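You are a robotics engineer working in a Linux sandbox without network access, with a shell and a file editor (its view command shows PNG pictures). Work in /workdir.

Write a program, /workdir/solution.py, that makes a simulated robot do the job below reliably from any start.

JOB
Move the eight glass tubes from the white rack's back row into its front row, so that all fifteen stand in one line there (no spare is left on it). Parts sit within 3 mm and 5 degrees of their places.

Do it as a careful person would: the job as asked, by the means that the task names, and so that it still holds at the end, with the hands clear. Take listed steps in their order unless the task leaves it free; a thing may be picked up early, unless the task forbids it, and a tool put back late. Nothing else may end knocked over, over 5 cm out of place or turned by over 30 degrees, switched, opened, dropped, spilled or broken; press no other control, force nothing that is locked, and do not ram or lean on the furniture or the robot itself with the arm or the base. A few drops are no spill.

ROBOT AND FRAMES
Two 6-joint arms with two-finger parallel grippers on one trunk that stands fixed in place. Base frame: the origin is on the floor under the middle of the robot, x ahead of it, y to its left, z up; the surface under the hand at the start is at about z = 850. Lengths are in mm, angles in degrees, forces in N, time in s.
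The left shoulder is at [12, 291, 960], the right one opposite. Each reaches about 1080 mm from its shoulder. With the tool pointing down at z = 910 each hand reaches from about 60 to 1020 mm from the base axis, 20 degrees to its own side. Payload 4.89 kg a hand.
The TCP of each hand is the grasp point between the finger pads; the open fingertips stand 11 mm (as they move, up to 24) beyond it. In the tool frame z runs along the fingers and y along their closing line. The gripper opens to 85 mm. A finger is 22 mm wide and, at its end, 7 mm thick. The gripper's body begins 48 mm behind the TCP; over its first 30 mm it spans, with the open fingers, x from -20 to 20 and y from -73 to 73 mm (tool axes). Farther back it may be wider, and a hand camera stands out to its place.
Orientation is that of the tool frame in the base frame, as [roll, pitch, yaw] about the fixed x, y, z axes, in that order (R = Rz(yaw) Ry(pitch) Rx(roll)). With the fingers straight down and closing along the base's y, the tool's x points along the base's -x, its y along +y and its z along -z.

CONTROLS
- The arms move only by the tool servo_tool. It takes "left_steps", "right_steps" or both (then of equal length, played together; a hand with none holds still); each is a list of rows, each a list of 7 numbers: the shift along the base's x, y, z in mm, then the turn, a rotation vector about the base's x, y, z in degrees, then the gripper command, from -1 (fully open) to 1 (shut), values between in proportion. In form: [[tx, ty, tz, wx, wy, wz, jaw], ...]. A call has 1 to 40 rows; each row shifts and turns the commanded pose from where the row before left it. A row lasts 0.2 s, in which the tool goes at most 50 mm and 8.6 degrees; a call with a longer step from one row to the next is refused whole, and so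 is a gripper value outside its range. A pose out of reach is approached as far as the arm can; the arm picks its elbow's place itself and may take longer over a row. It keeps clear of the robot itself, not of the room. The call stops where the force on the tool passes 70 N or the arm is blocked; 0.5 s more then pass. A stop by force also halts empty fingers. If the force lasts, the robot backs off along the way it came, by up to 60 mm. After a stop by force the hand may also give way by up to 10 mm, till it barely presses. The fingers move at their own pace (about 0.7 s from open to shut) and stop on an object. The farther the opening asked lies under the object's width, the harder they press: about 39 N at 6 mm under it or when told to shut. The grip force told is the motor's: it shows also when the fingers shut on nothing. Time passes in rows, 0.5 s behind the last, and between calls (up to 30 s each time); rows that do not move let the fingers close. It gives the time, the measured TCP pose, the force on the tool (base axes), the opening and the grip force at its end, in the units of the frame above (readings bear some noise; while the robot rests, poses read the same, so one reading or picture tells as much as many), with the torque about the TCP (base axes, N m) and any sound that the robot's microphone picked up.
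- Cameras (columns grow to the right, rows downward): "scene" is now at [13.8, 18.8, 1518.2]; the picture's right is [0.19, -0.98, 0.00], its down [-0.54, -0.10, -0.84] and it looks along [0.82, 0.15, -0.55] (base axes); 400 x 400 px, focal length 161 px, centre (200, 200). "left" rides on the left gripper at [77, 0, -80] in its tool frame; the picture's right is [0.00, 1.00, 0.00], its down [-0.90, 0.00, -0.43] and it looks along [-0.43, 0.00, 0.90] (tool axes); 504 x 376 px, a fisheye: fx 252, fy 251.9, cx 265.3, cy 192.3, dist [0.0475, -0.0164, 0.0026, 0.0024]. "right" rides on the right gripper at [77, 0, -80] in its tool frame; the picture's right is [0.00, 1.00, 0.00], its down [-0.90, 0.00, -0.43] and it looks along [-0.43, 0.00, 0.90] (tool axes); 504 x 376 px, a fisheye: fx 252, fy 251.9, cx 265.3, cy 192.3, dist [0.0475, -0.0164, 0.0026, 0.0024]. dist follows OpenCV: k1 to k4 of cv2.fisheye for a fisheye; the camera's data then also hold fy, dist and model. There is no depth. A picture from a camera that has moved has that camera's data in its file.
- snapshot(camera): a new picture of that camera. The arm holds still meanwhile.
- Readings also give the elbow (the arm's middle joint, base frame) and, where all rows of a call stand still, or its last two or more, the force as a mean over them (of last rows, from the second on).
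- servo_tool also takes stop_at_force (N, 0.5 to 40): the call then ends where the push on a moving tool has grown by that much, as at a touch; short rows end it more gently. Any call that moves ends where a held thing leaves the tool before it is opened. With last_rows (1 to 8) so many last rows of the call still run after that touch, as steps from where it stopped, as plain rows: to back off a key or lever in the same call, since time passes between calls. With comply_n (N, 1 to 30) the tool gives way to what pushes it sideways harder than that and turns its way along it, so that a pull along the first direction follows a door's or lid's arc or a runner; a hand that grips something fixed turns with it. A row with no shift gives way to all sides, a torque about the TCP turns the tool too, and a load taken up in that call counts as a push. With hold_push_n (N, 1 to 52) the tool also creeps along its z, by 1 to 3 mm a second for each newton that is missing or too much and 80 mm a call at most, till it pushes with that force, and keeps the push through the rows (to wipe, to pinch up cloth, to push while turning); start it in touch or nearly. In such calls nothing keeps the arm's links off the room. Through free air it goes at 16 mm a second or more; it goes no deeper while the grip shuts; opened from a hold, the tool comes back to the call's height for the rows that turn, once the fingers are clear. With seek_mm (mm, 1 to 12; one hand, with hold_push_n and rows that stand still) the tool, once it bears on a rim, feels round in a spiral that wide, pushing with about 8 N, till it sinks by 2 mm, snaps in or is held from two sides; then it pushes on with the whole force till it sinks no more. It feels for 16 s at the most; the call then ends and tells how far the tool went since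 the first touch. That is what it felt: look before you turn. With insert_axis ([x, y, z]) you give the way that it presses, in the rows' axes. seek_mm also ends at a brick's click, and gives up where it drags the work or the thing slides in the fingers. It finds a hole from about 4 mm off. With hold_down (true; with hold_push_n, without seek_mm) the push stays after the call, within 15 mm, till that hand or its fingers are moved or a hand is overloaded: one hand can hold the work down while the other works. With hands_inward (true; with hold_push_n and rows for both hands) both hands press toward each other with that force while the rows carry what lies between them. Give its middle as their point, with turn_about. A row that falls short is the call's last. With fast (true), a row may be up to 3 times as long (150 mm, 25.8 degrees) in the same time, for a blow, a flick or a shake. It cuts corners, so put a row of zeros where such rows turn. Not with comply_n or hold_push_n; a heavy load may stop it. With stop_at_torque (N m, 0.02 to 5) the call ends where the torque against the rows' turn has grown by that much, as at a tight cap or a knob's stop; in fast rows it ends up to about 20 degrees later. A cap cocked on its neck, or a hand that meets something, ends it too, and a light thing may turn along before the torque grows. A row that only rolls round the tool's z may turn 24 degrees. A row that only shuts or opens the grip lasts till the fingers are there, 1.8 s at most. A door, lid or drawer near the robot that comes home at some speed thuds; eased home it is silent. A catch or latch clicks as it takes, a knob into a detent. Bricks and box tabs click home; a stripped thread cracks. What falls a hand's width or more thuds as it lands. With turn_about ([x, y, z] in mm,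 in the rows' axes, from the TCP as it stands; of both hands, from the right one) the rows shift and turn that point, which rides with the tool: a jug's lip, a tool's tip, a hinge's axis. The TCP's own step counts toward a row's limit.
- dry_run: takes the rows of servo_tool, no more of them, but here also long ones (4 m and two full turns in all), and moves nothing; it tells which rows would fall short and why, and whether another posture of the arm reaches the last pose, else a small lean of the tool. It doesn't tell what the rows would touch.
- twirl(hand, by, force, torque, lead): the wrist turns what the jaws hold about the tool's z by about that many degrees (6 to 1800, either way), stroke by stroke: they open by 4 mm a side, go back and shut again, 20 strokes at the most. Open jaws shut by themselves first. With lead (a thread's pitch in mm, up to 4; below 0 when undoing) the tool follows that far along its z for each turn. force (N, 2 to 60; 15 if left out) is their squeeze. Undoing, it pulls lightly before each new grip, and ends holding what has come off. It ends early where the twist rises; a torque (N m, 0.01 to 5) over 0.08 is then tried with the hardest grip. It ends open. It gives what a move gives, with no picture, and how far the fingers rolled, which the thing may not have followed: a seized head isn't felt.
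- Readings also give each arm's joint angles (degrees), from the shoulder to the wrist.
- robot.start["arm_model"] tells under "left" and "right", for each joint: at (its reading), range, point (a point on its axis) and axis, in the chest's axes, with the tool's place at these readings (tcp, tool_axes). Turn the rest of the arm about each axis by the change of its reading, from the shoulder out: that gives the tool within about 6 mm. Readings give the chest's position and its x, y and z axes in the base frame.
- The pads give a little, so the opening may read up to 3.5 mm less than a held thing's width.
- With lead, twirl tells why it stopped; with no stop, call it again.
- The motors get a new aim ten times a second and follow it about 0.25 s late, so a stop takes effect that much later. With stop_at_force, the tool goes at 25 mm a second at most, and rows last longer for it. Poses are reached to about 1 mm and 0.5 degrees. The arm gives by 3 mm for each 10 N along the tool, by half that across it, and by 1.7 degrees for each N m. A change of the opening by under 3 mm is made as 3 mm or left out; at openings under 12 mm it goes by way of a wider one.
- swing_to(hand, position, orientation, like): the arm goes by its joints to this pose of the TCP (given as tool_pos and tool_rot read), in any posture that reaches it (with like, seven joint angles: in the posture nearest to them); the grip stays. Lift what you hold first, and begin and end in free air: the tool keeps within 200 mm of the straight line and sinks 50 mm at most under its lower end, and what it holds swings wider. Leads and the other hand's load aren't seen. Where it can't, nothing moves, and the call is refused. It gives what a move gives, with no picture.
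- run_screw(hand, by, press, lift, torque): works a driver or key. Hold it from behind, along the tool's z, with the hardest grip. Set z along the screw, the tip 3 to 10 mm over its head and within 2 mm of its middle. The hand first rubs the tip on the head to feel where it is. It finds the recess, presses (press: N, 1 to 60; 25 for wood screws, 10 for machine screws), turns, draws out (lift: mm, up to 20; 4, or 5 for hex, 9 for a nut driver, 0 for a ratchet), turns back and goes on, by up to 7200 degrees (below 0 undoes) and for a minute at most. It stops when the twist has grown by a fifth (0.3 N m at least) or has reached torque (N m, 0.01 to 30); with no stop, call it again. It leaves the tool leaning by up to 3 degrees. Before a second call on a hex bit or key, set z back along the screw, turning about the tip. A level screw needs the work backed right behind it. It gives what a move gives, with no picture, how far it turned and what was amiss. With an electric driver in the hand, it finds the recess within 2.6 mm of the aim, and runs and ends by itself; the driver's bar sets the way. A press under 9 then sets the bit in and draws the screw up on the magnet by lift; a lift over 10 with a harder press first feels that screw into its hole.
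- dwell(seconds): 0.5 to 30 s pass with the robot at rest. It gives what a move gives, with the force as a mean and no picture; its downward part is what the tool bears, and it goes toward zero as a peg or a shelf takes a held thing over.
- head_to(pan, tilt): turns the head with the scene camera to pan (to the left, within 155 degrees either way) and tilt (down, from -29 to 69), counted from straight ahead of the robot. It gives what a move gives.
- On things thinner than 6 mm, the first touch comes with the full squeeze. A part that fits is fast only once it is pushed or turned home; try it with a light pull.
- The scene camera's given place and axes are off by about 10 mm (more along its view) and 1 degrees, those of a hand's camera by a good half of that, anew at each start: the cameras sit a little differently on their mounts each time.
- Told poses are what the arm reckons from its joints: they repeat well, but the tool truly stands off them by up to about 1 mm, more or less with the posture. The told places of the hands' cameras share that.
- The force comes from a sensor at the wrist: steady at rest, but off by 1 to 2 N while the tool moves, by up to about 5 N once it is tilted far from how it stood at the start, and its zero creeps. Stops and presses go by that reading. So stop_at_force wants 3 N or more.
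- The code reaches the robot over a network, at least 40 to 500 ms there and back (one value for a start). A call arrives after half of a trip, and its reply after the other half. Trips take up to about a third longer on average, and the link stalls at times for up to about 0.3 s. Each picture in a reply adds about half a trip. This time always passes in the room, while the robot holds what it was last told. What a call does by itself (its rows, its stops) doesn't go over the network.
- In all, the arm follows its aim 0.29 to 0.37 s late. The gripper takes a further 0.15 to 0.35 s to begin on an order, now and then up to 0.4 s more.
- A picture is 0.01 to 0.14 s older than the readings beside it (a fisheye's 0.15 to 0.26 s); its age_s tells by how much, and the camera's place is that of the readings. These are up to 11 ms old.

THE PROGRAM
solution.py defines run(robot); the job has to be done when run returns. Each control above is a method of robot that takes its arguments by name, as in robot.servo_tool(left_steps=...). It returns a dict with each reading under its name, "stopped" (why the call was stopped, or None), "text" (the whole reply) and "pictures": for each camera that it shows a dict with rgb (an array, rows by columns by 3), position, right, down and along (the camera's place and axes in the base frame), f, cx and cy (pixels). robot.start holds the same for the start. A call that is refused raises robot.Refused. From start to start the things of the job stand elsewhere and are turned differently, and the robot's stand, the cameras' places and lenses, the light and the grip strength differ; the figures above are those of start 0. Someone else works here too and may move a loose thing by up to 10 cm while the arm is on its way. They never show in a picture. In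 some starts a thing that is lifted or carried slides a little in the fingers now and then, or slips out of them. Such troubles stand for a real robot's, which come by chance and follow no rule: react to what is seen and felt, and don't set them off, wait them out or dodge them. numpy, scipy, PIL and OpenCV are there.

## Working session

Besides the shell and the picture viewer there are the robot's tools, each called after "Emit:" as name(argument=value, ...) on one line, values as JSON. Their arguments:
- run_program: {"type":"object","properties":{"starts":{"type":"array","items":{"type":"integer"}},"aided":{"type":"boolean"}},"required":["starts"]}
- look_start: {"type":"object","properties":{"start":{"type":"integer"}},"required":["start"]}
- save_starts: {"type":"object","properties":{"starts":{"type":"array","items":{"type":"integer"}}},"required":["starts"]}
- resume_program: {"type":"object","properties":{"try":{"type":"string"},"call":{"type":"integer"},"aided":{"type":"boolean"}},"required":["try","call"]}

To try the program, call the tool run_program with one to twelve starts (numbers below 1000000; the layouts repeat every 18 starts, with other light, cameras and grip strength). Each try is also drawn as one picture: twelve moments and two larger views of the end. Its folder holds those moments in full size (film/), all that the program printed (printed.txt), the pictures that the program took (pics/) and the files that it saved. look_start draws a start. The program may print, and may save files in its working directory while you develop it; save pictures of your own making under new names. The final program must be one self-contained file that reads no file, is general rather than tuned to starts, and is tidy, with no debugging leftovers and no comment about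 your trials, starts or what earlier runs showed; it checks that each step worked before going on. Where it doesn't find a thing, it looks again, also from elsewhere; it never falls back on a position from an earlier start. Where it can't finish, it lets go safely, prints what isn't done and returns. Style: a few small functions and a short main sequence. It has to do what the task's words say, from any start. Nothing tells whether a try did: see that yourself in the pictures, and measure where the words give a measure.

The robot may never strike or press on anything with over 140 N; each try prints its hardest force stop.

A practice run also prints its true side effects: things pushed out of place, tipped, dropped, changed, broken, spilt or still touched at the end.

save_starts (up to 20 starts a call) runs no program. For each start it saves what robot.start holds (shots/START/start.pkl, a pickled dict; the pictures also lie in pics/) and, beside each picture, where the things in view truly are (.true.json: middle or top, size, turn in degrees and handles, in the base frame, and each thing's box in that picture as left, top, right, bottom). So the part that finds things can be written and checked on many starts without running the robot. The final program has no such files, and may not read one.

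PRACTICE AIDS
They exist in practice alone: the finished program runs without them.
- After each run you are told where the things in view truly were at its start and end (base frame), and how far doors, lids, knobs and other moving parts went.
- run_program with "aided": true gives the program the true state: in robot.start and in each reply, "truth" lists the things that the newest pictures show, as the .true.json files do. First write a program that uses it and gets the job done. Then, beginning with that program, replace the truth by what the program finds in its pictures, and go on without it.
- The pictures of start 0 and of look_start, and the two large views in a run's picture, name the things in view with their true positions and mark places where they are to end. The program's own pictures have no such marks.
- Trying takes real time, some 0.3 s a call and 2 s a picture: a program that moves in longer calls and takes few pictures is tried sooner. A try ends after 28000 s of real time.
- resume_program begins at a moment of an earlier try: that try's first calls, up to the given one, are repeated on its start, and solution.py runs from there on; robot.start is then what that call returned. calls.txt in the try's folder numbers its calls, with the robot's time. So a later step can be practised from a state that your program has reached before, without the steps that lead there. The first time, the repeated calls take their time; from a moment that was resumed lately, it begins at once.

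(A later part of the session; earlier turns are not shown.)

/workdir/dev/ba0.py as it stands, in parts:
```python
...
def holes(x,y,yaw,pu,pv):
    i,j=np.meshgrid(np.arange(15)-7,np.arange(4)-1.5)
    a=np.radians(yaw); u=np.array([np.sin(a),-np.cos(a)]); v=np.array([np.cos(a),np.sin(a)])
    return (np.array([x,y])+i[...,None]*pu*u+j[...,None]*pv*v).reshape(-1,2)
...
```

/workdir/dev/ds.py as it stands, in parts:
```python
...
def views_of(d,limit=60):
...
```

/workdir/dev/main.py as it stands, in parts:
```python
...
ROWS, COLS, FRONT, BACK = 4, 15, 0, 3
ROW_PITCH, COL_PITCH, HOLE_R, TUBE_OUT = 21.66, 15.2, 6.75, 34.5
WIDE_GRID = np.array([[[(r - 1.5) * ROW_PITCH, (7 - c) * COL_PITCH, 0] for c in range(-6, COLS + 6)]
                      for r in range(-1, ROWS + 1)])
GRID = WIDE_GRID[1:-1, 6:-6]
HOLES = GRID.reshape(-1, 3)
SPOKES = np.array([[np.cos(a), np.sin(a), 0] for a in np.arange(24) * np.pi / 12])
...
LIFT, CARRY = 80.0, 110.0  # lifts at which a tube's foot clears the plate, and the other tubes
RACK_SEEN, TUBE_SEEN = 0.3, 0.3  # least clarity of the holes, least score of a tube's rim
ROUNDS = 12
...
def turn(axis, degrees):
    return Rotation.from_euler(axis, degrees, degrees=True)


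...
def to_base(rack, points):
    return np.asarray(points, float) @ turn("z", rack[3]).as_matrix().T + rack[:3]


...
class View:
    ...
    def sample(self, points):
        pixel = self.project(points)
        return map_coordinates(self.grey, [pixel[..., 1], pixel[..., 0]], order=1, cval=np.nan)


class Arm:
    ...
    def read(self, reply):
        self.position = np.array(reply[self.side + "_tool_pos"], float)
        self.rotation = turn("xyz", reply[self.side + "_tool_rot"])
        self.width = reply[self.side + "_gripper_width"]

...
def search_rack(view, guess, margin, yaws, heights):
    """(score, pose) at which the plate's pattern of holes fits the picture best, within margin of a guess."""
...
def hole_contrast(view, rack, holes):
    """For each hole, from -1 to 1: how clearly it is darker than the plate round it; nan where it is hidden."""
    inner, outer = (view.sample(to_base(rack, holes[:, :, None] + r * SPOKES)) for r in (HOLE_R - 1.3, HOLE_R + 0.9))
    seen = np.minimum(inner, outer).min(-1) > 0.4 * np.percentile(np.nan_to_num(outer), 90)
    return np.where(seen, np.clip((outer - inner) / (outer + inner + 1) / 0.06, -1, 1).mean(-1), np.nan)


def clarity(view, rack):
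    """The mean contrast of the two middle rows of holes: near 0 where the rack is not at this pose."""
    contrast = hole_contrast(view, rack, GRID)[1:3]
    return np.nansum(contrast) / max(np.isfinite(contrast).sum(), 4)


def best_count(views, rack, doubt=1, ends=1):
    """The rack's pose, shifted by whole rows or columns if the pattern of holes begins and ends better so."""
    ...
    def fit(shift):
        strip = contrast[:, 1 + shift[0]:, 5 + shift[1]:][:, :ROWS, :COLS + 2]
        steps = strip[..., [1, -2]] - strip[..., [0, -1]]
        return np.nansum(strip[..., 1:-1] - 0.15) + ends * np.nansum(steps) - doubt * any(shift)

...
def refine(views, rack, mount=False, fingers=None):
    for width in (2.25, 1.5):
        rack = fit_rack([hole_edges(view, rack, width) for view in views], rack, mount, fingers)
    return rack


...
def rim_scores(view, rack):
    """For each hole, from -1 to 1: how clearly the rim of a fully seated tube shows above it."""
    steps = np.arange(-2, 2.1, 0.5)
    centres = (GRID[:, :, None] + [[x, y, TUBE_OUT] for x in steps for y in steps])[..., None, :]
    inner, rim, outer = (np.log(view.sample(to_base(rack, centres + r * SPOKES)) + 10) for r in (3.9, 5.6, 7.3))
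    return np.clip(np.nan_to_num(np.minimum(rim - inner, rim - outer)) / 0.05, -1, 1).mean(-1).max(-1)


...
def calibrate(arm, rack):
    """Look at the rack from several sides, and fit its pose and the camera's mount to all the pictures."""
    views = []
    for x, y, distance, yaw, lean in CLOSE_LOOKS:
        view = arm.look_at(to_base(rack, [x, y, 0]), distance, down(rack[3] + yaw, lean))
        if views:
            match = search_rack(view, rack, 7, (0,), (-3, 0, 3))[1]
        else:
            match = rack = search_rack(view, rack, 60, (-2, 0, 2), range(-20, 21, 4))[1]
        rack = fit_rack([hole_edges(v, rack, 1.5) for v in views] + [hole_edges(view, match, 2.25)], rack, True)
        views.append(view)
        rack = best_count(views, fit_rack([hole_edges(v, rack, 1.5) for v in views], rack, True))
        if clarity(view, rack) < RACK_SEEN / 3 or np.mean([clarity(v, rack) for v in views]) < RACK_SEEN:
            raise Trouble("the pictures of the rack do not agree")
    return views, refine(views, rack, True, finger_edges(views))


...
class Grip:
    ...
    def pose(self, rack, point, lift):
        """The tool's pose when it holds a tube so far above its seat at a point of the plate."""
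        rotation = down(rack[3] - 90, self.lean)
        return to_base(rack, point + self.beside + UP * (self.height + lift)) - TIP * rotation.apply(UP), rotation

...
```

```bash
cd /workdir && cat > dev/t21.py <<'EOF'
import sys; sys.path.insert(0,'dev')
from ds import *
def load(name,limit=60):
    V=views_of('runs/'+name,limit); c=pickle.load(open('dev/cache/'+name+'.pkl','rb')); V[0].camera.error=c['error']; return V,c['rack'],c['R']
if __name__=='__main__':
    rows=[]
    x,y=np.meshgrid(np.arange(-60,60,.4),np.arange(135,-135,-.4)); P=np.stack([x,y,0*x],-1)
    for name,idx in (('021_start9015',(3,9,10,14,15)),('017_start201',(3,9,10,11,12))):
        V,rack,R=load(name,20); row=[]
        for i in idx:
            im=np.nan_to_num(V[i].sample(to_base(rack,P))); hi=np.percentile(im,99); row.append(np.clip((im-.35*hi)/(.65*hi),0,1)*255)
        rows.append(np.hstack(row))
    cv2.imwrite('m3.png',np.vstack(rows))
EOF
python3 dev/t21.py
```

```text
[ WARN:0@0.990] global loadsave.cpp:1063 imwrite_ Unsupported depth image for selected encoder is fallbacked to CV_8U.
```

View /workdir/m3.png

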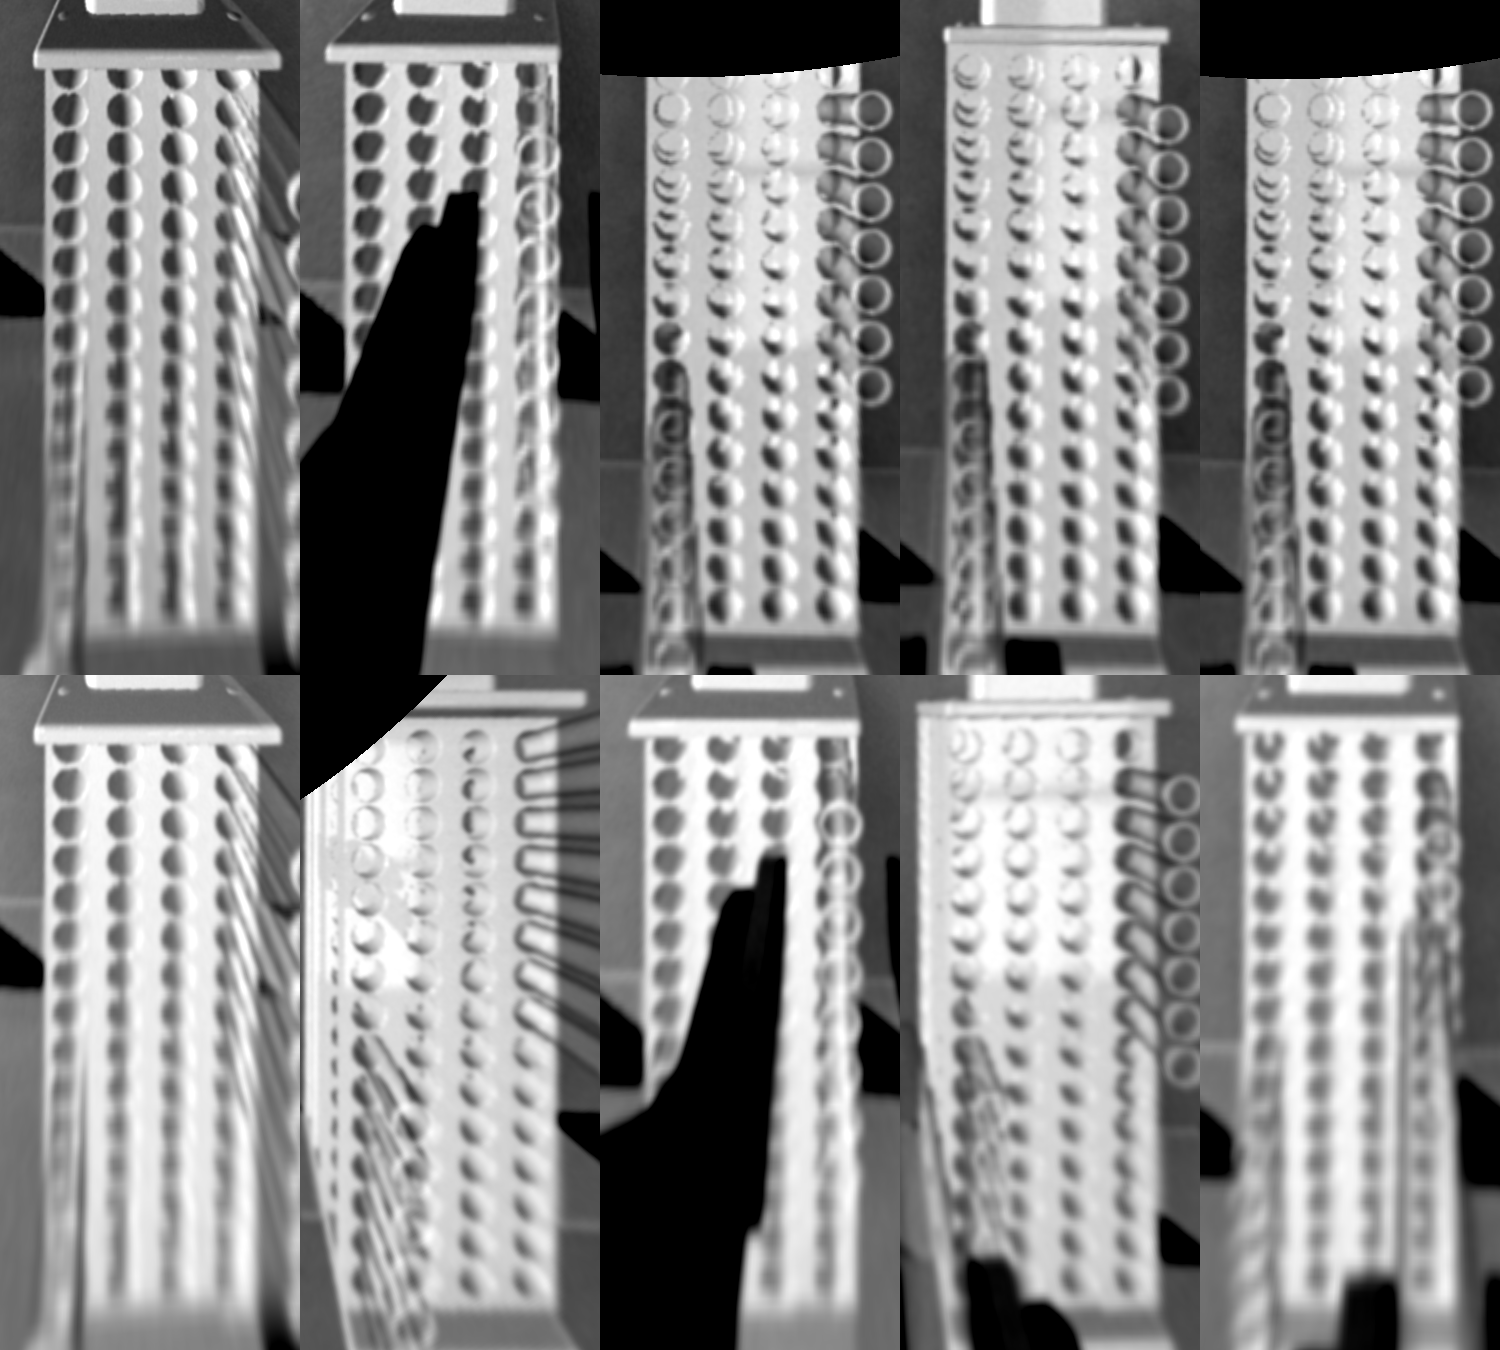

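```bash
cd /workdir && cat > dev/t22.py <<'EOF'
import sys; sys.path.insert(0,'dev')
from t21 import *
rng=np.random.default_rng(int(sys.argv[1]))
for name in sys.argv[2:]:
    V,rack,R=load(name,34); cases=[]
    idx=[10,13,16,19,25,31,9,12,21,11,23] if '9015' not in name else [10,15,20,9,25,26]
    for i in idx:
        for k in range(12):
            m=rng.choice([4,8,15,40,100]); a=rng.uniform(0,6.28); d=np.r_[m*rng.uniform(.5,1)*np.array([np.cos(a),np.sin(a)]),0,rng.choice([0,0,1,5])*rng.normal()]
            r=refine([V[i]],R[i]+d); cases.append((i,r,np.linalg.norm(to_base(r,HOLES)-to_base(R[i],HOLES),axis=1).max()))
    pickle.dump(cases,open('dev/cache/neg_'+name+'.pkl','wb')); print(name,len(cases),sum(c[2]>1.5 for c in cases),flush=True)
EOF
(OMP_NUM_THREADS=1 python3 dev/t22.py 1 021_start9015 018_start3015 018_start3013 020_start5422 018_start3010 & OMP_NUM_THREADS=1 python3 dev/t22.py 2 021_start9011 021_start7207 018_start3008 020_start5420 021_start7208; wait)
```

```text
021_start9015 72 64
021_start9011 132 117
018_start3015 132 116
021_start7207 132 120
018_start3013 132 121
018_start3008 132 111
020_start5422 132 120
020_start5420 132 115
018_start3010 132 108
021_start7208 132 119
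```

```bash
cd /workdir && cat > dev/t23.py <<'EOF'
import sys; sys.path.insert(0,'dev')
from t21 import *
import warnings; warnings.simplefilter('ignore')
def rings(view,rack,holes,rs):
    return [view.sample(to_base(rack,holes[:,:,None]+r*SPOKES)) for r in rs]
def metrics(view,rack,holes=GRID[1:3]):
    core,inner,outer=rings(view,rack,holes,(3.5,HOLE_R-1.3,HOLE_R+0.9))
    seen=np.minimum(inner,outer).min(-1)>0.4*np.percentile(np.nan_to_num(outer),90)
    c=(outer-inner)/(outer+inner+1); out={}
    out['A']=np.clip(c/.06,-1,1).mean(-1)
    out['A3']=np.clip(c/.03,-1,1).mean(-1)
    out['Aneg']=np.clip(c/.06,-.4,1).mean(-1)
    plate=np.median(outer,-1,keepdims=True)
    dev=lambda a,t:np.clip(abs(a-plate)/(plate+1)/t,0,1).mean(-1)
    for t in (.06,.12,.2):
        out['B%g'%t]=dev(inner,t)-dev(outer,t)
        out['Bc%g'%t]=(dev(inner,t)+dev(core,t))/2-dev(outer,t)
    out['S']=(inner.std(-1)+abs(inner.mean(-1)-outer.mean(-1))-outer.std(-1))/(inner.std(-1)+abs(inner.mean(-1)-outer.mean(-1))+outer.std(-1)+2)
    out['AB']=(out['A']+out['B0.12'])/2
    return {k:np.where(seen,v,0).sum()/max(seen.sum(),4) for k,v in out.items()}
if __name__=='__main__':
    P=[];N=[]
    for f in sorted(glob.glob('dev/cache/neg_*.pkl')):
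        name=os.path.basename(f)[4:-4]; V,rack,R=load(name,34)
        for i in (range(9,33) if '9015' not in name else (9,10,15,20,25,26)): P.append((name,i,metrics(V[i],R[i])))
        for i,r,e in pickle.load(open(f,'rb')):
            if e>1.5:
                d=turn('z',R[i][3]).inv().apply(r[:3]-R[i][:3]); per=np.hypot((d[0]+ROW_PITCH/2)%ROW_PITCH-ROW_PITCH/2,(d[1]+COL_PITCH/2)%COL_PITCH-COL_PITCH/2)<1.2 and abs(r[3]-R[i][3])<.7
                N.append((name,i,metrics(V[i],r),e,per,np.allclose(best_count([V[i]],r,doubt=3,ends=0),r),d,r[3]-R[i][3]))
    pickle.dump((P,N),open('dev/cache/pn.pkl','wb'))
    print(len(P),len(N),'periodic',sum(n[4] for n in N),'periodic passing count',sum(n[4] and n[5] for n in N))
    for k in P[0][2]:
        p=np.sort([x[2][k] for x in P]); n=np.sort([x[2][k] for x in N if not x[4]])[::-1]; n2=np.sort([x[2][k] for x in N if not x[4] and x[5]])[::-1]
        print('%-7s'%k,'pos low',p[:6],'med %.2f'%np.median(p),'| neg top',n[[0,2,5,10,20,50]],'| passing count',n2[[0,2,5,10,20]],' above lowest pos:',(n2>p[0]).sum(),'/',len(n))
EOF
python3 dev/t23.py
```

```text
222 1111 periodic 49 periodic passing count 18
A       pos low [0.24 0.24 0.25 0.43 0.48 0.49] med 0.76 | neg top [0.85 0.76 0.74 0.71 0.63 0.44] | passing count [0.85 0.76 0.74 0.71 0.63]  above lowest pos: 116 / 1062
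A3      pos low [0.23 0.23 0.23 0.51 0.52 0.53] med 0.79 | neg top [0.89 0.8  0.78 0.77 0.7  0.51] | passing count [0.89 0.8  0.78 0.77 0.7 ]  above lowest pos: 162 / 1062
Aneg    pos low [0.33 0.33 0.33 0.44 0.5  0.51] med 0.77 | neg top [0.85 0.78 0.76 0.73 0.66 0.48] | passing count [0.85 0.78 0.76 0.72 0.65]  above lowest pos: 100 / 1062
B0.06   pos low [0.1  0.12 0.12 0.14 0.16 0.16] med 0.42 | neg top [0.35 0.34 0.29 0.25 0.18 0.12] | passing count [0.35 0.34 0.29 0.25 0.17]  above lowest pos: 60 / 1062
Bc0.06  pos low [0.1  0.12 0.13 0.14 0.14 0.15] med 0.42 | neg top [0.38 0.34 0.33 0.29 0.23 0.17] | passing count [0.38 0.34 0.33 0.29 0.23]  above lowest pos: 108 / 1062
B0.12   pos low [0.21 0.24 0.25 0.26 0.26 0.26] med 0.53 | neg top [0.48 0.42 0.39 0.35 0.25 0.16] | passing count [0.48 0.42 0.39 0.35 0.25]  above lowest pos: 29 / 1062
Bc0.12  pos low [0.21 0.22 0.23 0.23 0.23 0.23] med 0.55 | neg top [0.54 0.47 0.46 0.41 0.33 0.23] | passing count [0.54 0.47 0.46 0.41 0.33]  above lowest pos: 59 / 1062
B0.2    pos low [0.25 0.28 0.28 0.28 0.28 0.29] med 0.55 | neg top [0.52 0.47 0.42 0.35 0.27 0.18] | passing count [0.52 0.47 0.42 0.35 0.27]  above lowest pos: 23 / 1062
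Bc0.2   pos low [0.24 0.25 0.26 0.26 0.26 0.27] med 0.58 | neg top [0.59 0.55 0.5  0.45 0.37 0.27] | passing count [0.59 0.55 0.5  0.45 0.37]  above lowest pos: 60 / 1062
S       pos low [0.43 0.43 0.43 0.47 0.48 0.52] med 0.68 | neg top [0.63 0.57 0.54 0.48 0.42 0.35] | passing count [0.63 0.57 0.54 0.48 0.42]  above lowest pos: 18 / 1062
AB      pos low [0.25 0.26 0.27 0.37 0.37 0.39] med 0.65 | neg top [0.66 0.58 0.56 0.51 0.44 0.31] | passing count [0.66 0.58 0.56 0.51 0.44]  above lowest pos: 65 / 1062
```

```bash
cd /workdir && cat > dev/t24.py <<'EOF'
import sys; sys.path.insert(0,'dev')
from t21 import *
import warnings; warnings.simplefilter('ignore')
def metrics(view,rack,holes=GRID[1:3]):
    S=lambda r:view.sample(to_base(rack,holes[:,:,None]+r*SPOKES))
    out={}
    for ro in (0.6,0.9):
      outer=S(HOLE_R+ro)
      for ri in (0.9,1.3,2):
        inner=S(HOLE_R-ri)
        seen=np.minimum(inner,outer).min(-1)>0.4*np.percentile(np.nan_to_num(outer),90)
        plate=outer.mean(-1,keepdims=True); med=np.median(outer,-1,keepdims=True)
        for tag,(i,o) in dict(rms=(np.sqrt(((inner-plate)**2).mean(-1)),outer.std(-1)),mad=(abs(inner-med).mean(-1),abs(outer-med).mean(-1)),
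                              step=(abs(inner-outer).mean(-1),abs(outer-plate).mean(-1)),
                              S=(inner.std(-1)+abs(inner.mean(-1)-outer.mean(-1)),outer.std(-1))).items():
            v=(i-o)/(i+o+2); out[f'{tag} {ri} {ro}']=np.where(seen,v,0).sum()/max(seen.sum(),4)
    return out
P=[];N=[]
for f in sorted(glob.glob('dev/cache/neg_*.pkl')):
    name=os.path.basename(f)[4:-4]; V,rack,R=load(name,34)
    for i in (range(9,33) if '9015' not in name else (9,10,15,20,25,26)): P.append((name,i,metrics(V[i],R[i])))
    for i,r,e in pickle.load(open(f,'rb')):
        if e>1.5:
            d=turn('z',R[i][3]).inv().apply(r[:3]-R[i][:3]); per=np.hypot((d[0]+ROW_PITCH/2)%ROW_PITCH-ROW_PITCH/2,(d[1]+COL_PITCH/2)%COL_PITCH-COL_PITCH/2)<1.2 and abs(r[3]-R[i][3])<.7
            if not per: N.append((name,i,metrics(V[i],r),e,d,r[3]-R[i][3]))
for k in sorted(P[0][2]):
    p=np.sort([x[2][k] for x in P]); n=np.sort([x[2][k] for x in N])[::-1]
    print('%-14s'%k,'pos low',p[[0,3,6,20]],'med %.2f'%np.median(p),'| neg top',n[[0,2,5,10,20,50,100,500]],' above lowest pos:',(n>p[0]).sum(),'above .75 lowest',(n>.75*p[0]).sum())
k='rms 1.3 0.9'
for x in sorted(N,key=lambda x:-x[2][k])[:24]: print(x[0],x[1],'%.2f'%x[2][k],'err %.1f'%x[3],x[4][:2],'%.1f'%x[5])
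EOF
python3 dev/t24.py
```

```text
S 0.9 0.6      pos low [0.35 0.39 0.43 0.49] med 0.61 | neg top [0.53 0.49 0.45 0.4  0.33 0.26 0.2  0.05]  above lowest pos: 16 above .75 lowest 52
S 0.9 0.9      pos low [0.38 0.44 0.48 0.53] med 0.66 | neg top [0.6  0.53 0.5  0.44 0.39 0.3  0.22 0.06]  above lowest pos: 22 above .75 lowest 58
S 1.3 0.6      pos low [0.39 0.42 0.44 0.52] med 0.64 | neg top [0.57 0.52 0.51 0.43 0.39 0.3  0.23 0.06]  above lowest pos: 21 above .75 lowest 56
S 1.3 0.9      pos low [0.43 0.47 0.52 0.57] med 0.68 | neg top [0.63 0.57 0.54 0.48 0.42 0.35 0.26 0.07]  above lowest pos: 19 above .75 lowest 59
S 2 0.6        pos low [0.41 0.42 0.47 0.53] med 0.66 | neg top [0.64 0.6  0.55 0.47 0.44 0.36 0.28 0.07]  above lowest pos: 26 above .75 lowest 76
S 2 0.9        pos low [0.46 0.48 0.49 0.58] med 0.71 | neg top [0.66 0.62 0.59 0.53 0.47 0.39 0.31 0.07]  above lowest pos: 24 above .75 lowest 72
mad 0.9 0.6    pos low [0.27 0.3  0.33 0.35] med 0.53 | neg top [ 0.44  0.4   0.36  0.33  0.23  0.18  0.12 -0.01]  above lowest pos: 13 above .75 lowest 32
mad 0.9 0.9    pos low [0.34 0.36 0.39 0.42] med 0.59 | neg top [ 0.51  0.48  0.41  0.38  0.29  0.22  0.15 -0.  ]  above lowest pos: 14 above .75 lowest 33
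mad 1.3 0.6    pos low [0.3  0.33 0.35 0.39] med 0.57 | neg top [ 0.47  0.46  0.42  0.38  0.3   0.21  0.15 -0.01]  above lowest pos: 19 above .75 lowest 45
mad 1.3 0.9    pos low [0.37 0.4  0.41 0.46] med 0.63 | neg top [ 0.55  0.52  0.47  0.44  0.34  0.26  0.18 -0.01]  above lowest pos: 14 above .75 lowest 38
mad 2 0.6      pos low [0.3  0.32 0.36 0.41] med 0.61 | neg top [ 0.58  0.52  0.51  0.44  0.38  0.28  0.21 -0.02]  above lowest pos: 37 above .75 lowest 84
mad 2 0.9      pos low [0.38 0.39 0.42 0.48] med 0.66 | neg top [ 0.61  0.58  0.53  0.5   0.42  0.32  0.23 -0.01]  above lowest pos: 27 above .75 lowest 62
rms 0.9 0.6    pos low [0.24 0.28 0.32 0.37] med 0.50 | neg top [ 0.42  0.36  0.33  0.28  0.21  0.16  0.11 -0.01]  above lowest pos: 15 above .75 lowest 33
rms 0.9 0.9    pos low [0.26 0.34 0.36 0.43] med 0.56 | neg top [ 0.5   0.42  0.37  0.34  0.27  0.19  0.13 -0.  ]  above lowest pos: 25 above .75 lowest 47
rms 1.3 0.6    pos low [0.28 0.33 0.34 0.41] med 0.54 | neg top [ 0.46  0.42  0.39  0.31  0.25  0.19  0.13 -0.01]  above lowest pos: 17 above .75 lowest 39
rms 1.3 0.9    pos low [0.32 0.37 0.4  0.47] med 0.60 | neg top [ 0.53  0.48  0.43  0.38  0.31  0.23  0.15 -0.01]  above lowest pos: 20 above .75 lowest 41
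rms 2 0.6      pos low [0.32 0.33 0.37 0.43] med 0.57 | neg top [ 0.55  0.5   0.44  0.37  0.32  0.24  0.17 -0.02]  above lowest pos: 22 above .75 lowest 49
rms 2 0.9      pos low [0.36 0.39 0.4  0.48] med 0.63 | neg top [ 0.57  0.52  0.49  0.42  0.36  0.27  0.19 -0.01]  above lowest pos: 20 above .75 lowest 51
step 0.9 0.6   pos low [0.1  0.11 0.14 0.21] med 0.48 | neg top [ 0.3   0.28  0.24  0.16  0.05 -0.07 -0.12 -0.36]  above lowest pos: 13 above .75 lowest 18
step 0.9 0.9   pos low [0.22 0.22 0.26 0.32] med 0.56 | neg top [ 0.4   0.36  0.35  0.27  0.14  0.02 -0.07 -0.3 ]  above lowest pos: 12 above .75 lowest 18
step 1.3 0.6   pos low [0.15 0.2  0.22 0.28] med 0.53 | neg top [ 0.42  0.36  0.33  0.25  0.15  0.01 -0.05 -0.28]  above lowest pos: 21 above .75 lowest 26
step 1.3 0.9   pos low [0.29 0.3  0.31 0.38] med 0.60 | neg top [ 0.46  0.45  0.39  0.35  0.23  0.1   0.   -0.23]  above lowest pos: 13 above .75 lowest 23
step 2 0.6     pos low [0.18 0.26 0.29 0.34] med 0.59 | neg top [ 0.55  0.48  0.45  0.37  0.29  0.14  0.04 -0.18]  above lowest pos: 42 above .75 lowest 59
step 2 0.9     pos low [0.31 0.33 0.37 0.44] med 0.64 | neg top [ 0.58  0.53  0.52  0.45  0.35  0.21  0.1  -0.15]  above lowest pos: 24 above .75 lowest 40
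021_start7208 9 0.53 err 3.7 [-1.63  0.18] -1.1
018_start3010 12 0.48 err 3.1 [1.25 0.25] 0.9
021_start7207 16 0.48 err 1.7 [-1.32 -1.14] 0.0
021_start9011 23 0.46 err 5.8 [-1.86 -0.14] -2.1
020_start5422 16 0.45 err 1.5 [ 0.34 -1.16] 0.2
018_start3013 31 0.43 err 4.7 [-3.27 -1.24] -0.6
021_start9011 12 0.42 err 2.0 [-1.06  0.9 ] -0.3
021_start7207 10 0.42 err 3.0 [-1.78 -0.61] -0.6
021_start9011 23 0.39 err 4.2 [0.82 0.44] 1.7
021_start7208 9 0.39 err 11.8 [-5.51  1.15] -3.2
020_start5422 12 0.38 err 3.0 [-1.48  0.44] -0.7
020_start5420 10 0.38 err 4.2 [ 1.21 -0.62] -1.5
021_start7207 13 0.37 err 2.4 [ 0.96 -0.85] 0.6
021_start7207 9 0.36 err 4.0 [-1.82  0.55] -1.1
021_start9011 13 0.35 err 15.2 [ 0.85 14.54] 0.8
018_start3015 12 0.34 err 4.8 [-2.68  0.77] -1.1
021_start7208 25 0.33 err 5.8 [-0.01 -2.12] 2.5
021_start9011 12 0.32 err 2.1 [-0.58 -1.85] 0.1
021_start9011 31 0.32 err 1.6 [ 1.12 -0.85] -0.1
021_start9015 9 0.32 err 4.9 [-4.04 -0.28] -0.4
020_start5420 25 0.31 err 94.1 [22.97 90.81] -0.5
021_start9015 20 0.30 err 3.2 [ 0.69 -2.29] -0.6
021_start9015 10 0.30 err 33.1 [ -4.25 -30.73] -2.3
018_start3015 25 0.29 err 37.8 [22.67 29.13] 0.5
```

```bash
cd /workdir && cat > dev/t25.py <<'EOF'
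import sys; sys.path.insert(0,'dev')
from t21 import *
import warnings; warnings.simplefilter('ignore')
def maps(view,rack,holes=WIDE_GRID):
    inner,outer=(view.sample(to_base(rack,holes[:,:,None]+r*SPOKES)) for r in (HOLE_R-1.3,HOLE_R+0.9))
    seen=np.minimum(inner,outer).min(-1)>0.4*np.percentile(np.nan_to_num(outer),90)
    step=abs(inner-outer).mean(-1); rough=abs(outer-outer.mean(-1,keepdims=True)).mean(-1); m=outer.mean(-1)
    A=np.clip((outer-inner)/(outer+inner+1)/.06,-1,1).mean(-1)
    return np.where(seen,np.array([A,step,rough,m]),np.nan)
D={}
for f in sorted(glob.glob('dev/cache/0*.pkl')):
    name=os.path.basename(f)[:-4]; V,rack,R=load(name,60)
    n=len(V) if name[:3]=='017' or '9015' in name else 33
    D[name]=[(maps(v,rack if 2<=i<8 else r),v.position-rack[:3],np.abs(r-rack).max(),v.axes) for i,(v,r) in enumerate(zip(V[:n],R))]
pickle.dump(D,open('dev/cache/maps.pkl','wb'))
EOF
python3 dev/t25.py; cat > dev/t26.py <<'EOF'
import pickle,numpy as np,warnings; warnings.simplefilter('ignore')
np.set_printoptions(precision=2,suppress=True,linewidth=220)
D=pickle.load(open('dev/cache/maps.pkl','rb')); ROWS,COLS=4,15
F={'A':lambda m:m[0]-.15}
for k in (0,1,2):
    F['step k%g'%k]=lambda m,k=k:(m[1]-m[2]-k)/(m[1]+m[2]+2)
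F['step+.1']=lambda m:(m[1]-m[2]-1)/(m[1]+m[2]+2)+.1
F['mix']=lambda m:(m[0]+(m[1]-m[2]-1)/(m[1]+m[2]+2))/2
F['mix-.1']=lambda m:(m[0]+(m[1]-m[2]-1)/(m[1]+m[2]+2))/2-.1
F['max']=lambda m:np.maximum(m[0]-.15,(m[1]-m[2]-1)/(m[1]+m[2]+2))
def margin(cs,ends):
    c=np.array(cs)
    def fit(s):
        strip=c[:,1+s[0]:,5+s[1]:][:,:ROWS,:COLS+2]
        return np.nansum(strip[...,1:-1])+ends*np.nansum(strip[...,[1,-2]]-strip[...,[0,-1]])
    return fit((0,0))-max(fit((r,k)) for r in(-1,0,1) for k in range(-5,6) if r or k)
for name,f in F.items():
    print(name)
    for ends in (0,1):
        first=[margin([f(v[2][0])],ends) for v in D.values()]; two=[margin([f(x[0]) for x in v[2:4]],ends) for v in D.values()]; six=[margin([f(x[0]) for x in v[2:8]],ends) for v in D.values()]
        tr=[margin([f(x[0])],ends) for n,v in D.items() for x in v[9:33] if x[1][2]<150 and x[2]<3.5]
        again=[margin([f(v[i][0]),f(v[i+1][0])],ends) for n,v in D.items() if n[:3]=='017' or '9015' in n for i in range(9,len(v)-1) if all(150<x[1][2]<185 and abs(x[1][0]+32.5)<3 and x[2]<3 for x in v[i:i+2])]
        print('  ends',ends,'first',np.sort(first)[:3],'two',np.sort(two)[:3],'six',np.sort(six)[:3],'again',np.sort(again)[:3],len(again),'track',np.percentile(tr,[0,1,10,50]),len(tr))
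    cl=lambda m:np.nansum(f(m)[2:4,6:-6])/max(np.isfinite(m[0][2:4,6:-6]).sum(),4)
    print('  clarity close min per view',np.min([[cl(x[0]) for x in v[2:8]] for v in D.values()],0),'track',np.sort([cl(x[0]) for n,v in D.items() for x in v[9:33] if x[1][2]<150 and x[2]<3.5 and n[:3]!='017'])[[0,3,6,20,400]])
EOF
python3 dev/t26.py
```

```text
A
  ends 0 first [0.3  0.54 0.9 ] two [-0.02  0.26  0.27] six [7.91 8.25 9.25] again [] 0 track [-2.13 -0.81  0.03  1.12] 586
  ends 1 first [0.75 1.81 3.06] two [-0.22  0.05  1.41] six [21.19 22.49 23.78] again [] 0 track [-6.31 -3.61  0.55  3.77] 586
  clarity close min per view [0.36 0.22 0.56 0.47 0.55 0.53] track [0.17 0.37 0.51 0.57 0.69]
step k0
  ends 0 first [1.69 1.87 1.96] two [1.36 1.77 1.84] six [ 9.43 10.05 11.61] again [] 0 track [-1.83 -0.24  0.6   1.9 ] 586
  ends 1 first [6.76 7.34 7.46] two [10.48 12.12 12.62] six [36.05 36.18 36.23] again [] 0 track [-8.79 -0.33  2.02  6.48] 586
  clarity close min per view [0.31 0.17 0.41 0.38 0.54 0.56] track [0.22 0.29 0.37 0.44 0.76]
step k1
  ends 0 first [1.61 1.85 1.9 ] two [1.25 1.74 1.74] six [ 9.1   9.96 11.39] again [] 0 track [-1.84  0.05  0.64  1.94] 586
  ends 1 first [8.15 8.23 8.59] two [10.5  12.04 12.42] six [41.96 42.95 44.1 ] again [] 0 track [-8.52  0.47  2.01  7.23] 586
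  clarity close min per view [0.27 0.14 0.38 0.35 0.5  0.52] track [0.19 0.26 0.34 0.41 0.73]
step k2
  ends 0 first [1.52 1.82 1.84] two [1.14 1.65 1.71] six [ 8.76  9.87 11.17] again [] 0 track [-1.84  0.01  0.64  1.98] 586
  ends 1 first [8.17 8.48 8.51] two [10.53 11.97 12.23] six [41.29 42.17 43.64] again [] 0 track [-8.24  0.62  2.    7.68] 586
  clarity close min per view [0.24 0.1  0.35 0.32 0.46 0.49] track [0.15 0.22 0.29 0.39 0.71]
step+.1
  ends 0 first [1.61 1.85 1.9 ] two [1.25 1.74 1.74] six [ 9.5  10.36 11.89] again [] 0 track [-1.64  0.08  0.64  1.76] 586
  ends 1 first [8.23 8.45 8.59] two [10.5  12.04 12.42] six [42.36 43.25 44.5 ] again [] 0 track [-8.32  0.64  2.12  7.22] 586
  clarity close min per view [0.37 0.24 0.48 0.45 0.6  0.62] track [0.29 0.36 0.44 0.51 0.83]
mix
  ends 0 first [1.1  1.19 1.25] two [0.76 0.86 1.26] six [ 9.24  9.47 11.01] again [] 0 track [-1.14 -0.29  0.52  1.38] 586
  ends 1 first [4.71 5.2  5.95] two [5.91 6.53 6.69] six [32.95 33.73 34.62] again [] 0 track [-6.45 -1.38  1.82  5.87] 586
  clarity close min per view [0.42 0.3  0.55 0.52 0.6  0.6 ] track [0.28 0.43 0.48 0.56 0.77]
mix-.1
  ends 0 first [1.1  1.19 1.25] two [0.76 0.86 1.26] six [ 8.84  9.07 10.71] again [] 0 track [-1.34 -0.05  0.59  1.54] 586
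  ends 1 first [4.71 5.2  5.95] two [5.91 6.53 6.69] six [32.55 33.33 34.32] again [] 0 track [-6.65 -1.58  1.72  6.03] 586
  clarity close min per view [0.32 0.2  0.45 0.42 0.5  0.5 ] track [0.18 0.33 0.38 0.46 0.67]
max
  ends 0 first [0.3  0.54 0.9 ] two [-0.02  0.26  0.27] six [7.72 8.99 9.3 ] again [] 0 track [-1.15 -0.7   0.05  1.09] 586
  ends 1 first [1.33 2.37 3.69] two [2.06 2.47 3.91] six [24.19 26.   27.87] again [] 0 track [-6.31 -2.33  1.14  4.5 ] 586
  clarity close min per view [0.42 0.31 0.57 0.5  0.58 0.57] track [0.27 0.39 0.53 0.59 0.78]
```

```bash
cd /workdir && python3 - <<'EOF'
s=open('dev/main.py').read()
def rep(a,b):
    global s
    assert s.count(a)==1,a
    s=s.replace(a,b)
rep('''    """For each hole, from -1 to 1: how clearly it is darker than the plate round it; nan where it is hidden."""''',
    '''    """For each hole, from -1 to 1: how clearly it stands out from an even plate; nan where it is hidden."""''')
rep('''    return np.where(seen, np.clip((outer - inner) / (outer + inner + 1) / 0.06, -1, 1).mean(-1), np.nan)
''','''    step, uneven = abs(outer - inner).mean(-1), abs(outer - outer.mean(-1, keepdims=True)).mean(-1)
    return np.where(seen, (step - uneven - 1) / (step + uneven + 2), np.nan)
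''')
rep('''holes: near 0 where the rack is not at this pose."""''','''holes: 0 or less where the rack is not at this pose."""''')
rep('np.nansum(strip[..., 1:-1] - 0.15)','np.nansum(strip[..., 1:-1])')
rep('RACK_SEEN, TUBE_SEEN = 0.3, 0.3','RACK_SEEN, TUBE_SEEN = 0.06, 0.3')
rep('''        if clarity(view, rack) < RACK_SEEN / 3 or np.mean([clarity(v, rack) for v in views]) < RACK_SEEN:
''','''        if clarity(view, rack) < -RACK_SEEN or np.mean([clarity(v, rack) for v in views]) < RACK_SEEN:
''')
open('dev/main.py','w').write(s)
EOF
cat > dev/t27.py <<'EOF'
import sys; sys.path.insert(0,'dev')
from t21 import *
for name in sys.argv[1:]:
    V,rack,R=load(name,60); err=V[0].camera.error
    t0=np.zeros((4,15),bool); t0[0,8:]=1; t0[3,:8]=1
    sc=np.max([rim_scores(v,rack) for v in V[5:9]],0)
    p0=V[0].position; last=max(i for i,v in enumerate(V) if np.linalg.norm(v.position-p0)<5); txt=''
    if '9015' not in name:
        r1=refine(V[last+2:last+8],rack); s1=np.max([rim_scores(v,r1) for v in V[last+5:]],0)
        st=[rim_scores(V[last-24+3*k+2],R[last-24+3*k+2])[0,7-k:9-k] for k in range(8)]
        em=[rim_scores(V[last-24+3*k],R[last-24+3*k])[0,7-k] for k in range(8)]
        txt='| end tubes %.2f empty %.2f n %d | standing min %.2f, before %.2f'%(s1[0].min(),s1[1:].max(),len(V)-last-8,min(s[0] for s in st),max(em))
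    V[0].camera.error=np.zeros(6)
    true=search_rack(V[0],np.r_[740,0,953,0],220,range(-30,31,3),(-8,0,8))
    false=[search_rack(V[0],np.r_[rack[0]+dx,rack[1]+dy,953,0],100,range(-30,31,6),(0,))[0] for dx,dy in((0,360),(0,-360),(200,0),(-200,0))]
    print(name[-9:],'start tubes %.2f empty %.2f'%(sc[t0].min(),sc[~t0].max()),txt,'| search %.3f false %.3f'%(true[0],max(false)),flush=True)
EOF
ls dev/cache/0[12][018]_* | xargs -n1 basename | sed 's/.pkl//' | OMP_NUM_THREADS=1 xargs -n18 -P2 python3 dev/t27.py | sort -k4
```

```text
start7210 start tubes 0.42 empty 0.11 | end tubes 0.54 empty 0.15 n 1 | standing min 0.58, before 0.01 | search 0.105 false 0.034
start9015 start tubes 0.45 empty 0.39  | search 0.113 false 0.049
start5417 start tubes 0.46 empty 0.25 | end tubes 0.54 empty 0.19 n 1 | standing min 0.58, before 0.05 | search 0.128 false 0.039
start5421 start tubes 0.47 empty 0.18 | end tubes 0.53 empty 0.14 n 1 | standing min 0.81, before 0.28 | search 0.174 false 0.042
start3008 start tubes 0.55 empty 0.14 | end tubes 0.53 empty 0.21 n 1 | standing min 0.52, before 0.04 | search 0.088 false 0.037
start3013 start tubes 0.57 empty 0.09 | end tubes 0.50 empty 0.30 n 1 | standing min 0.84, before 0.05 | search 0.149 false 0.039
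start3015 start tubes 0.58 empty 0.08 | end tubes 0.72 empty 0.18 n 1 | standing min 0.92, before -0.02 | search 0.100 false 0.037
start3014 start tubes 0.59 empty 0.11 | end tubes 0.70 empty 0.18 n 1 | standing min 0.90, before -0.02 | search 0.177 false 0.037
start3011 start tubes 0.60 empty 0.13 | end tubes 0.51 empty 0.24 n 1 | standing min 0.87, before 0.02 | search 0.177 false 0.041
start5412 start tubes 0.61 empty 0.12 | end tubes 0.59 empty 0.20 n 1 | standing min 0.73, before -0.06 | search 0.184 false 0.041
start5422 start tubes 0.64 empty 0.06 | end tubes 0.68 empty 0.17 n 1 | standing min 0.76, before -0.03 | search 0.141 false 0.036
start3012 start tubes 0.64 empty 0.15 | end tubes 0.72 empty 0.16 n 1 | standing min 0.68, before 0.06 | search 0.173 false 0.043
start9005 start tubes 0.66 empty 0.06 | end tubes 0.64 empty 0.21 n 1 | standing min 0.64, before 0.03 | search 0.136 false 0.040
start9002 start tubes 0.68 empty 0.12 | end tubes 0.77 empty 0.14 n 1 | standing min 0.41, before -0.03 | search 0.137 false 0.046
start3009 start tubes 0.68 empty 0.27 | end tubes 0.69 empty 0.23 n 1 | standing min 0.90, before 0.06 | search 0.183 false 0.045
start3006 start tubes 0.69 empty 0.11 | end tubes 0.72 empty 0.16 n 1 | standing min 0.66, before -0.01 | search 0.163 false 0.040
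start5414 start tubes 0.69 empty 0.12 | end tubes 0.65 empty 0.31 n 1 | standing min 0.69, before 0.03 | search 0.182 false 0.041
start5420 start tubes 0.69 empty 0.17 | end tubes 0.44 empty 0.25 n 1 | standing min 0.33, before 0.10 | search 0.136 false 0.044
start5413 start tubes 0.70 empty 0.05 | end tubes 0.70 empty 0.20 n 1 | standing min 0.84, before -0.00 | search 0.189 false 0.040
start9010 start tubes 0.70 empty 0.19 | end tubes 0.70 empty 0.15 n 1 | standing min 0.98, before 0.05 | search 0.174 false 0.040
start3017 start tubes 0.71 empty 0.08 | end tubes 0.75 empty 0.17 n 1 | standing min 0.87, before 0.02 | search 0.171 false 0.037
start7209 start tubes 0.71 empty 0.12 | end tubes 0.81 empty 0.14 n 1 | standing min 0.75, before -0.01 | search 0.165 false 0.032
start5419 start tubes 0.71 empty 0.13 | end tubes 0.73 empty 0.19 n 1 | standing min 0.85, before 0.03 | search 0.159 false 0.041
start7211 start tubes 0.71 empty 0.14 | end tubes 0.70 empty 0.09 n 1 | standing min 0.50, before -0.03 | search 0.143 false 0.034
start5423 start tubes 0.71 empty 0.16 | end tubes 0.73 empty 0.21 n 1 | standing min 0.73, before 0.06 | search 0.143 false 0.043
start3010 start tubes 0.71 empty 0.20 | end tubes 0.75 empty 0.22 n 1 | standing min 0.77, before 0.17 | search 0.201 false 0.035
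start3007 start tubes 0.72 empty 0.10 | end tubes 0.79 empty 0.16 n 1 | standing min 0.82, before 0.02 | search 0.137 false 0.045
start7206 start tubes 0.72 empty 0.11 | end tubes 0.58 empty 0.17 n 1 | standing min 0.61, before -0.00 | search 0.179 false 0.048
start9009 start tubes 0.72 empty 0.16 | end tubes 0.78 empty 0.18 n 1 | standing min 0.92, before -0.03 | search 0.131 false 0.036
start7207 start tubes 0.72 empty 0.22 | end tubes 0.75 empty 0.17 n 1 | standing min 0.77, before -0.00 | search 0.163 false 0.045
start5415 start tubes 0.73 empty 0.21 | end tubes 0.79 empty 0.22 n 1 | standing min 0.80, before 0.01 | search 0.151 false 0.033
start3016 start tubes 0.74 empty 0.07 | end tubes 0.73 empty 0.21 n 1 | standing min 0.83, before 0.04 | search 0.130 false 0.035
start7208 start tubes 0.77 empty 0.13 | end tubes 0.78 empty 0.17 n 1 | standing min 0.75, before -0.01 | search 0.149 false 0.038
start5418 start tubes 0.78 empty 0.10 | end tubes 0.75 empty 0.17 n 1 | standing min 0.82, before 0.04 | search 0.169 false 0.036
start5416 start tubes 0.79 empty 0.12 | end tubes 0.83 empty 0.25 n 1 | standing min 0.89, before 0.01 | search 0.163 false 0.038
start9011 start tubes 0.80 empty 0.10 | end tubes 0.70 empty 0.17 n 1 | standing min 0.60, before 0.02 | search 0.120 false 0.036
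```

```bash
cd /workdir && cat > dev/t28.py <<'EOF'
import sys; sys.path.insert(0,'dev')
from t21 import *
out={}
for name in sys.argv[2:]:
    V,rack,R=load(name,60)
    t0=np.zeros((4,15),bool); t0[0,8:]=1; t0[3,:8]=1
    out[name+' s']=(np.array([rim_scores(v,rack) for v in V[2:9]]),t0)
    if '9015' not in name and name[:3]!='017':
        p0=V[0].position; last=max(i for i,v in enumerate(V) if np.linalg.norm(v.position-p0)<5)
        r1=refine(V[last+2:last+8],rack); t1=np.zeros((4,15),bool); t1[0]=1
        out[name+' e']=(np.array([rim_scores(v,r1) for v in V[last+2:last+9]]),t1)
pickle.dump(out,open('dev/cache/rim%s.pkl'%sys.argv[1],'wb'))
EOF
L=$(ls dev/cache/0*.pkl | xargs -n1 basename | sed 's/.pkl//'); (OMP_NUM_THREADS=1 python3 dev/t28.py 1 $(echo "$L" | head -19) & OMP_NUM_THREADS=1 python3 dev/t28.py 2 $(echo "$L" | tail -n +20); wait)
cat > dev/t29.py <<'EOF'
import pickle,numpy as np
np.set_printoptions(precision=2,suppress=True,linewidth=220)
D={**pickle.load(open('dev/cache/rim1.pkl','rb')),**pickle.load(open('dev/cache/rim2.pkl','rb'))}
top=lambda s,k:np.sort(s,0)[-k:].mean(0)
for lo in (0,3):
  for name,f in dict(max=lambda s:top(s,1),top2=lambda s:top(s,2),top3=lambda s:top(s,3),mean=lambda s:s.mean(0)).items():
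    r=np.array([(f(s[lo:])[t].min(),f(s[lo:])[~t].max()) for s,t in D.values()])
    print(lo,name,'tubes low',np.sort(r[:,0])[:4],'empty high',np.sort(r[:,1])[::-1][:4],'gap',np.sort(r[:,0]-r[:,1])[:4])
for k in ('021_start9015 s','021_start7210 s','020_start5420 e'):
    s,t=D[k]; print(k); print(s[:,0]); print('max empty per view',np.array([x[~t].max() for x in s]), np.unravel_index(np.where(t,-1,s).argmax(),s.shape))
EOF
python3 dev/t29.py
```

```text
0 max tubes low [0.31 0.42 0.44 0.45] empty high [0.45 0.42 0.4  0.39] gap [0.01 0.17 0.18 0.19]
0 top2 tubes low [0.2  0.28 0.35 0.4 ] empty high [0.42 0.24 0.23 0.23] gap [0.01 0.1  0.18 0.2 ]
0 top3 tubes low [0.1  0.19 0.26 0.27] empty high [0.28 0.18 0.15 0.14] gap [0.04 0.13 0.18 0.19]
0 mean tubes low [-0.05 -0.01 -0.01  0.01] empty high [0.04 0.02 0.02 0.01] gap [0.03 0.03 0.07 0.07]
3 max tubes low [0.09 0.42 0.44 0.45] empty high [0.39 0.31 0.3  0.27] gap [-0.04  0.06  0.19  0.2 ]
3 top2 tubes low [0.   0.28 0.29 0.4 ] empty high [0.27 0.18 0.18 0.16] gap [-0.09  0.17  0.2   0.25]
3 top3 tubes low [-0.03  0.19  0.22  0.27] empty high [0.19 0.12 0.12 0.12] gap [-0.04  0.19  0.2   0.2 ]
3 mean tubes low [-0.08  0.15  0.15  0.17] empty high [0.09 0.09 0.09 0.08] gap [-0.06  0.1   0.15  0.16]
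021_start9015 s
[[-0.18 -0.21 -0.17 -0.21 -0.28 -0.13 -0.34 -0.11  0.53  0.42  0.09  0.02  0.08  0.14  0.09]
 [ 0.03 -0.29 -0.23 -0.12 -0.06 -0.05 -0.01 -0.06  0.16 -0.1  -0.11 -0.07 -0.17 -0.17 -0.13]
 [ 0.   -0.05  0.01 -0.35 -0.28  0.12 -0.05  0.06  0.4   0.25  0.23  0.02  0.03 -0.06  0.03]
 [-0.    0.   -0.1  -0.1  -0.37 -0.31 -0.36 -0.11  0.41  0.23  0.05  0.05  0.36  0.31  0.34]
 [-0.08 -0.26  0.01  0.05  0.1  -0.07 -0.03 -0.03  0.88  0.84  0.85  0.61  0.54  0.63  0.45]
 [-0.11  0.04 -0.04 -0.08 -0.08 -0.06 -0.19  0.    0.86  0.96  0.9   0.9   0.82  0.77  0.41]
 [-0.43  0.18 -0.05 -0.44 -0.1  -0.08 -0.26 -0.15  0.33 -0.1  -0.25 -0.02  0.07 -0.18  0.37]]
max empty per view [0.45 0.05 0.45 0.39 0.13 0.24 0.18] (np.int64(0), np.int64(1), np.int64(2))
021_start7210 s
[[-0.28 -0.34 -0.28 -0.28 -0.35 -0.37 -0.29 -0.42  0.06  0.2   0.04 -0.11 -0.37 -0.15 -0.05]
 [-0.33 -0.3  -0.45 -0.57 -0.16 -0.27 -0.02 -0.1  -0.04 -0.2  -0.27 -0.29 -0.32 -0.37 -0.31]
 [ 0.   -0.   -0.04 -0.02 -0.33 -0.41 -0.31 -0.1   0.28  0.04 -0.08 -0.09 -0.09 -0.14 -0.24]
 [-0.06 -0.02  0.05  0.   -0.1  -0.21 -0.19 -0.34  0.51  0.41  0.22  0.23  0.03  0.05  0.01]
 [-0.06 -0.32 -0.05 -0.01 -0.   -0.1  -0.12 -0.02  0.81  0.8   0.6   0.6   0.58  0.52  0.54]
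 [-0.41 -0.26 -0.05 -0.26 -0.07 -0.09 -0.19  0.09  0.85  0.91  0.89  0.76  0.78  0.84 -0.02]
 [-0.11 -0.37 -0.2  -0.05 -0.22 -0.26 -0.08 -0.21 -0.19 -0.17 -0.1  -0.32 -0.33  0.04  0.18]]
max empty per view [-0.01  0.21  0.06  0.05 -0.    0.11  0.03] (np.int64(1), np.int64(1), np.int64(0))
020_start5420 e
[[ 1.    0.98  0.95  0.94  0.37  0.7   0.76  0.57  0.34  0.64  0.45  0.12 -0.22  0.35  0.05]
 [ 0.93  0.63  0.62  0.42  0.13  0.32  0.22  0.01  0.09 -0.02 -0.11  0.02 -0.2  -0.26 -0.38]
 [ 1.    1.    0.99  0.89  0.48  0.34  0.7   0.64  0.4   0.38  0.35  0.1   0.16  0.02 -0.1 ]
 [ 0.94  0.86  0.83  1.    0.71  0.59  0.74  0.52  0.54  0.36  0.24  0.47  0.14  0.28  0.4 ]
 [-0.24 -0.07  0.52  1.    0.95  0.98  0.88  0.73  0.37  0.47  0.04  0.06  0.34  0.35  0.23]
 [-0.06  0.17  0.93  0.3   0.27 -0.36  0.23  0.7   0.86  1.    0.96  1.    0.99  0.97  0.44]
 [ 0.5   0.77  0.5   0.58  0.58  0.39  0.31  0.26  0.23  0.44 -0.05 -0.33 -0.19 -0.08 -0.1 ]]
max empty per view [-0.01  0.28  0.07  0.02  0.07  0.25  0.09] (np.int64(1), np.int64(1), np.int64(0))
```

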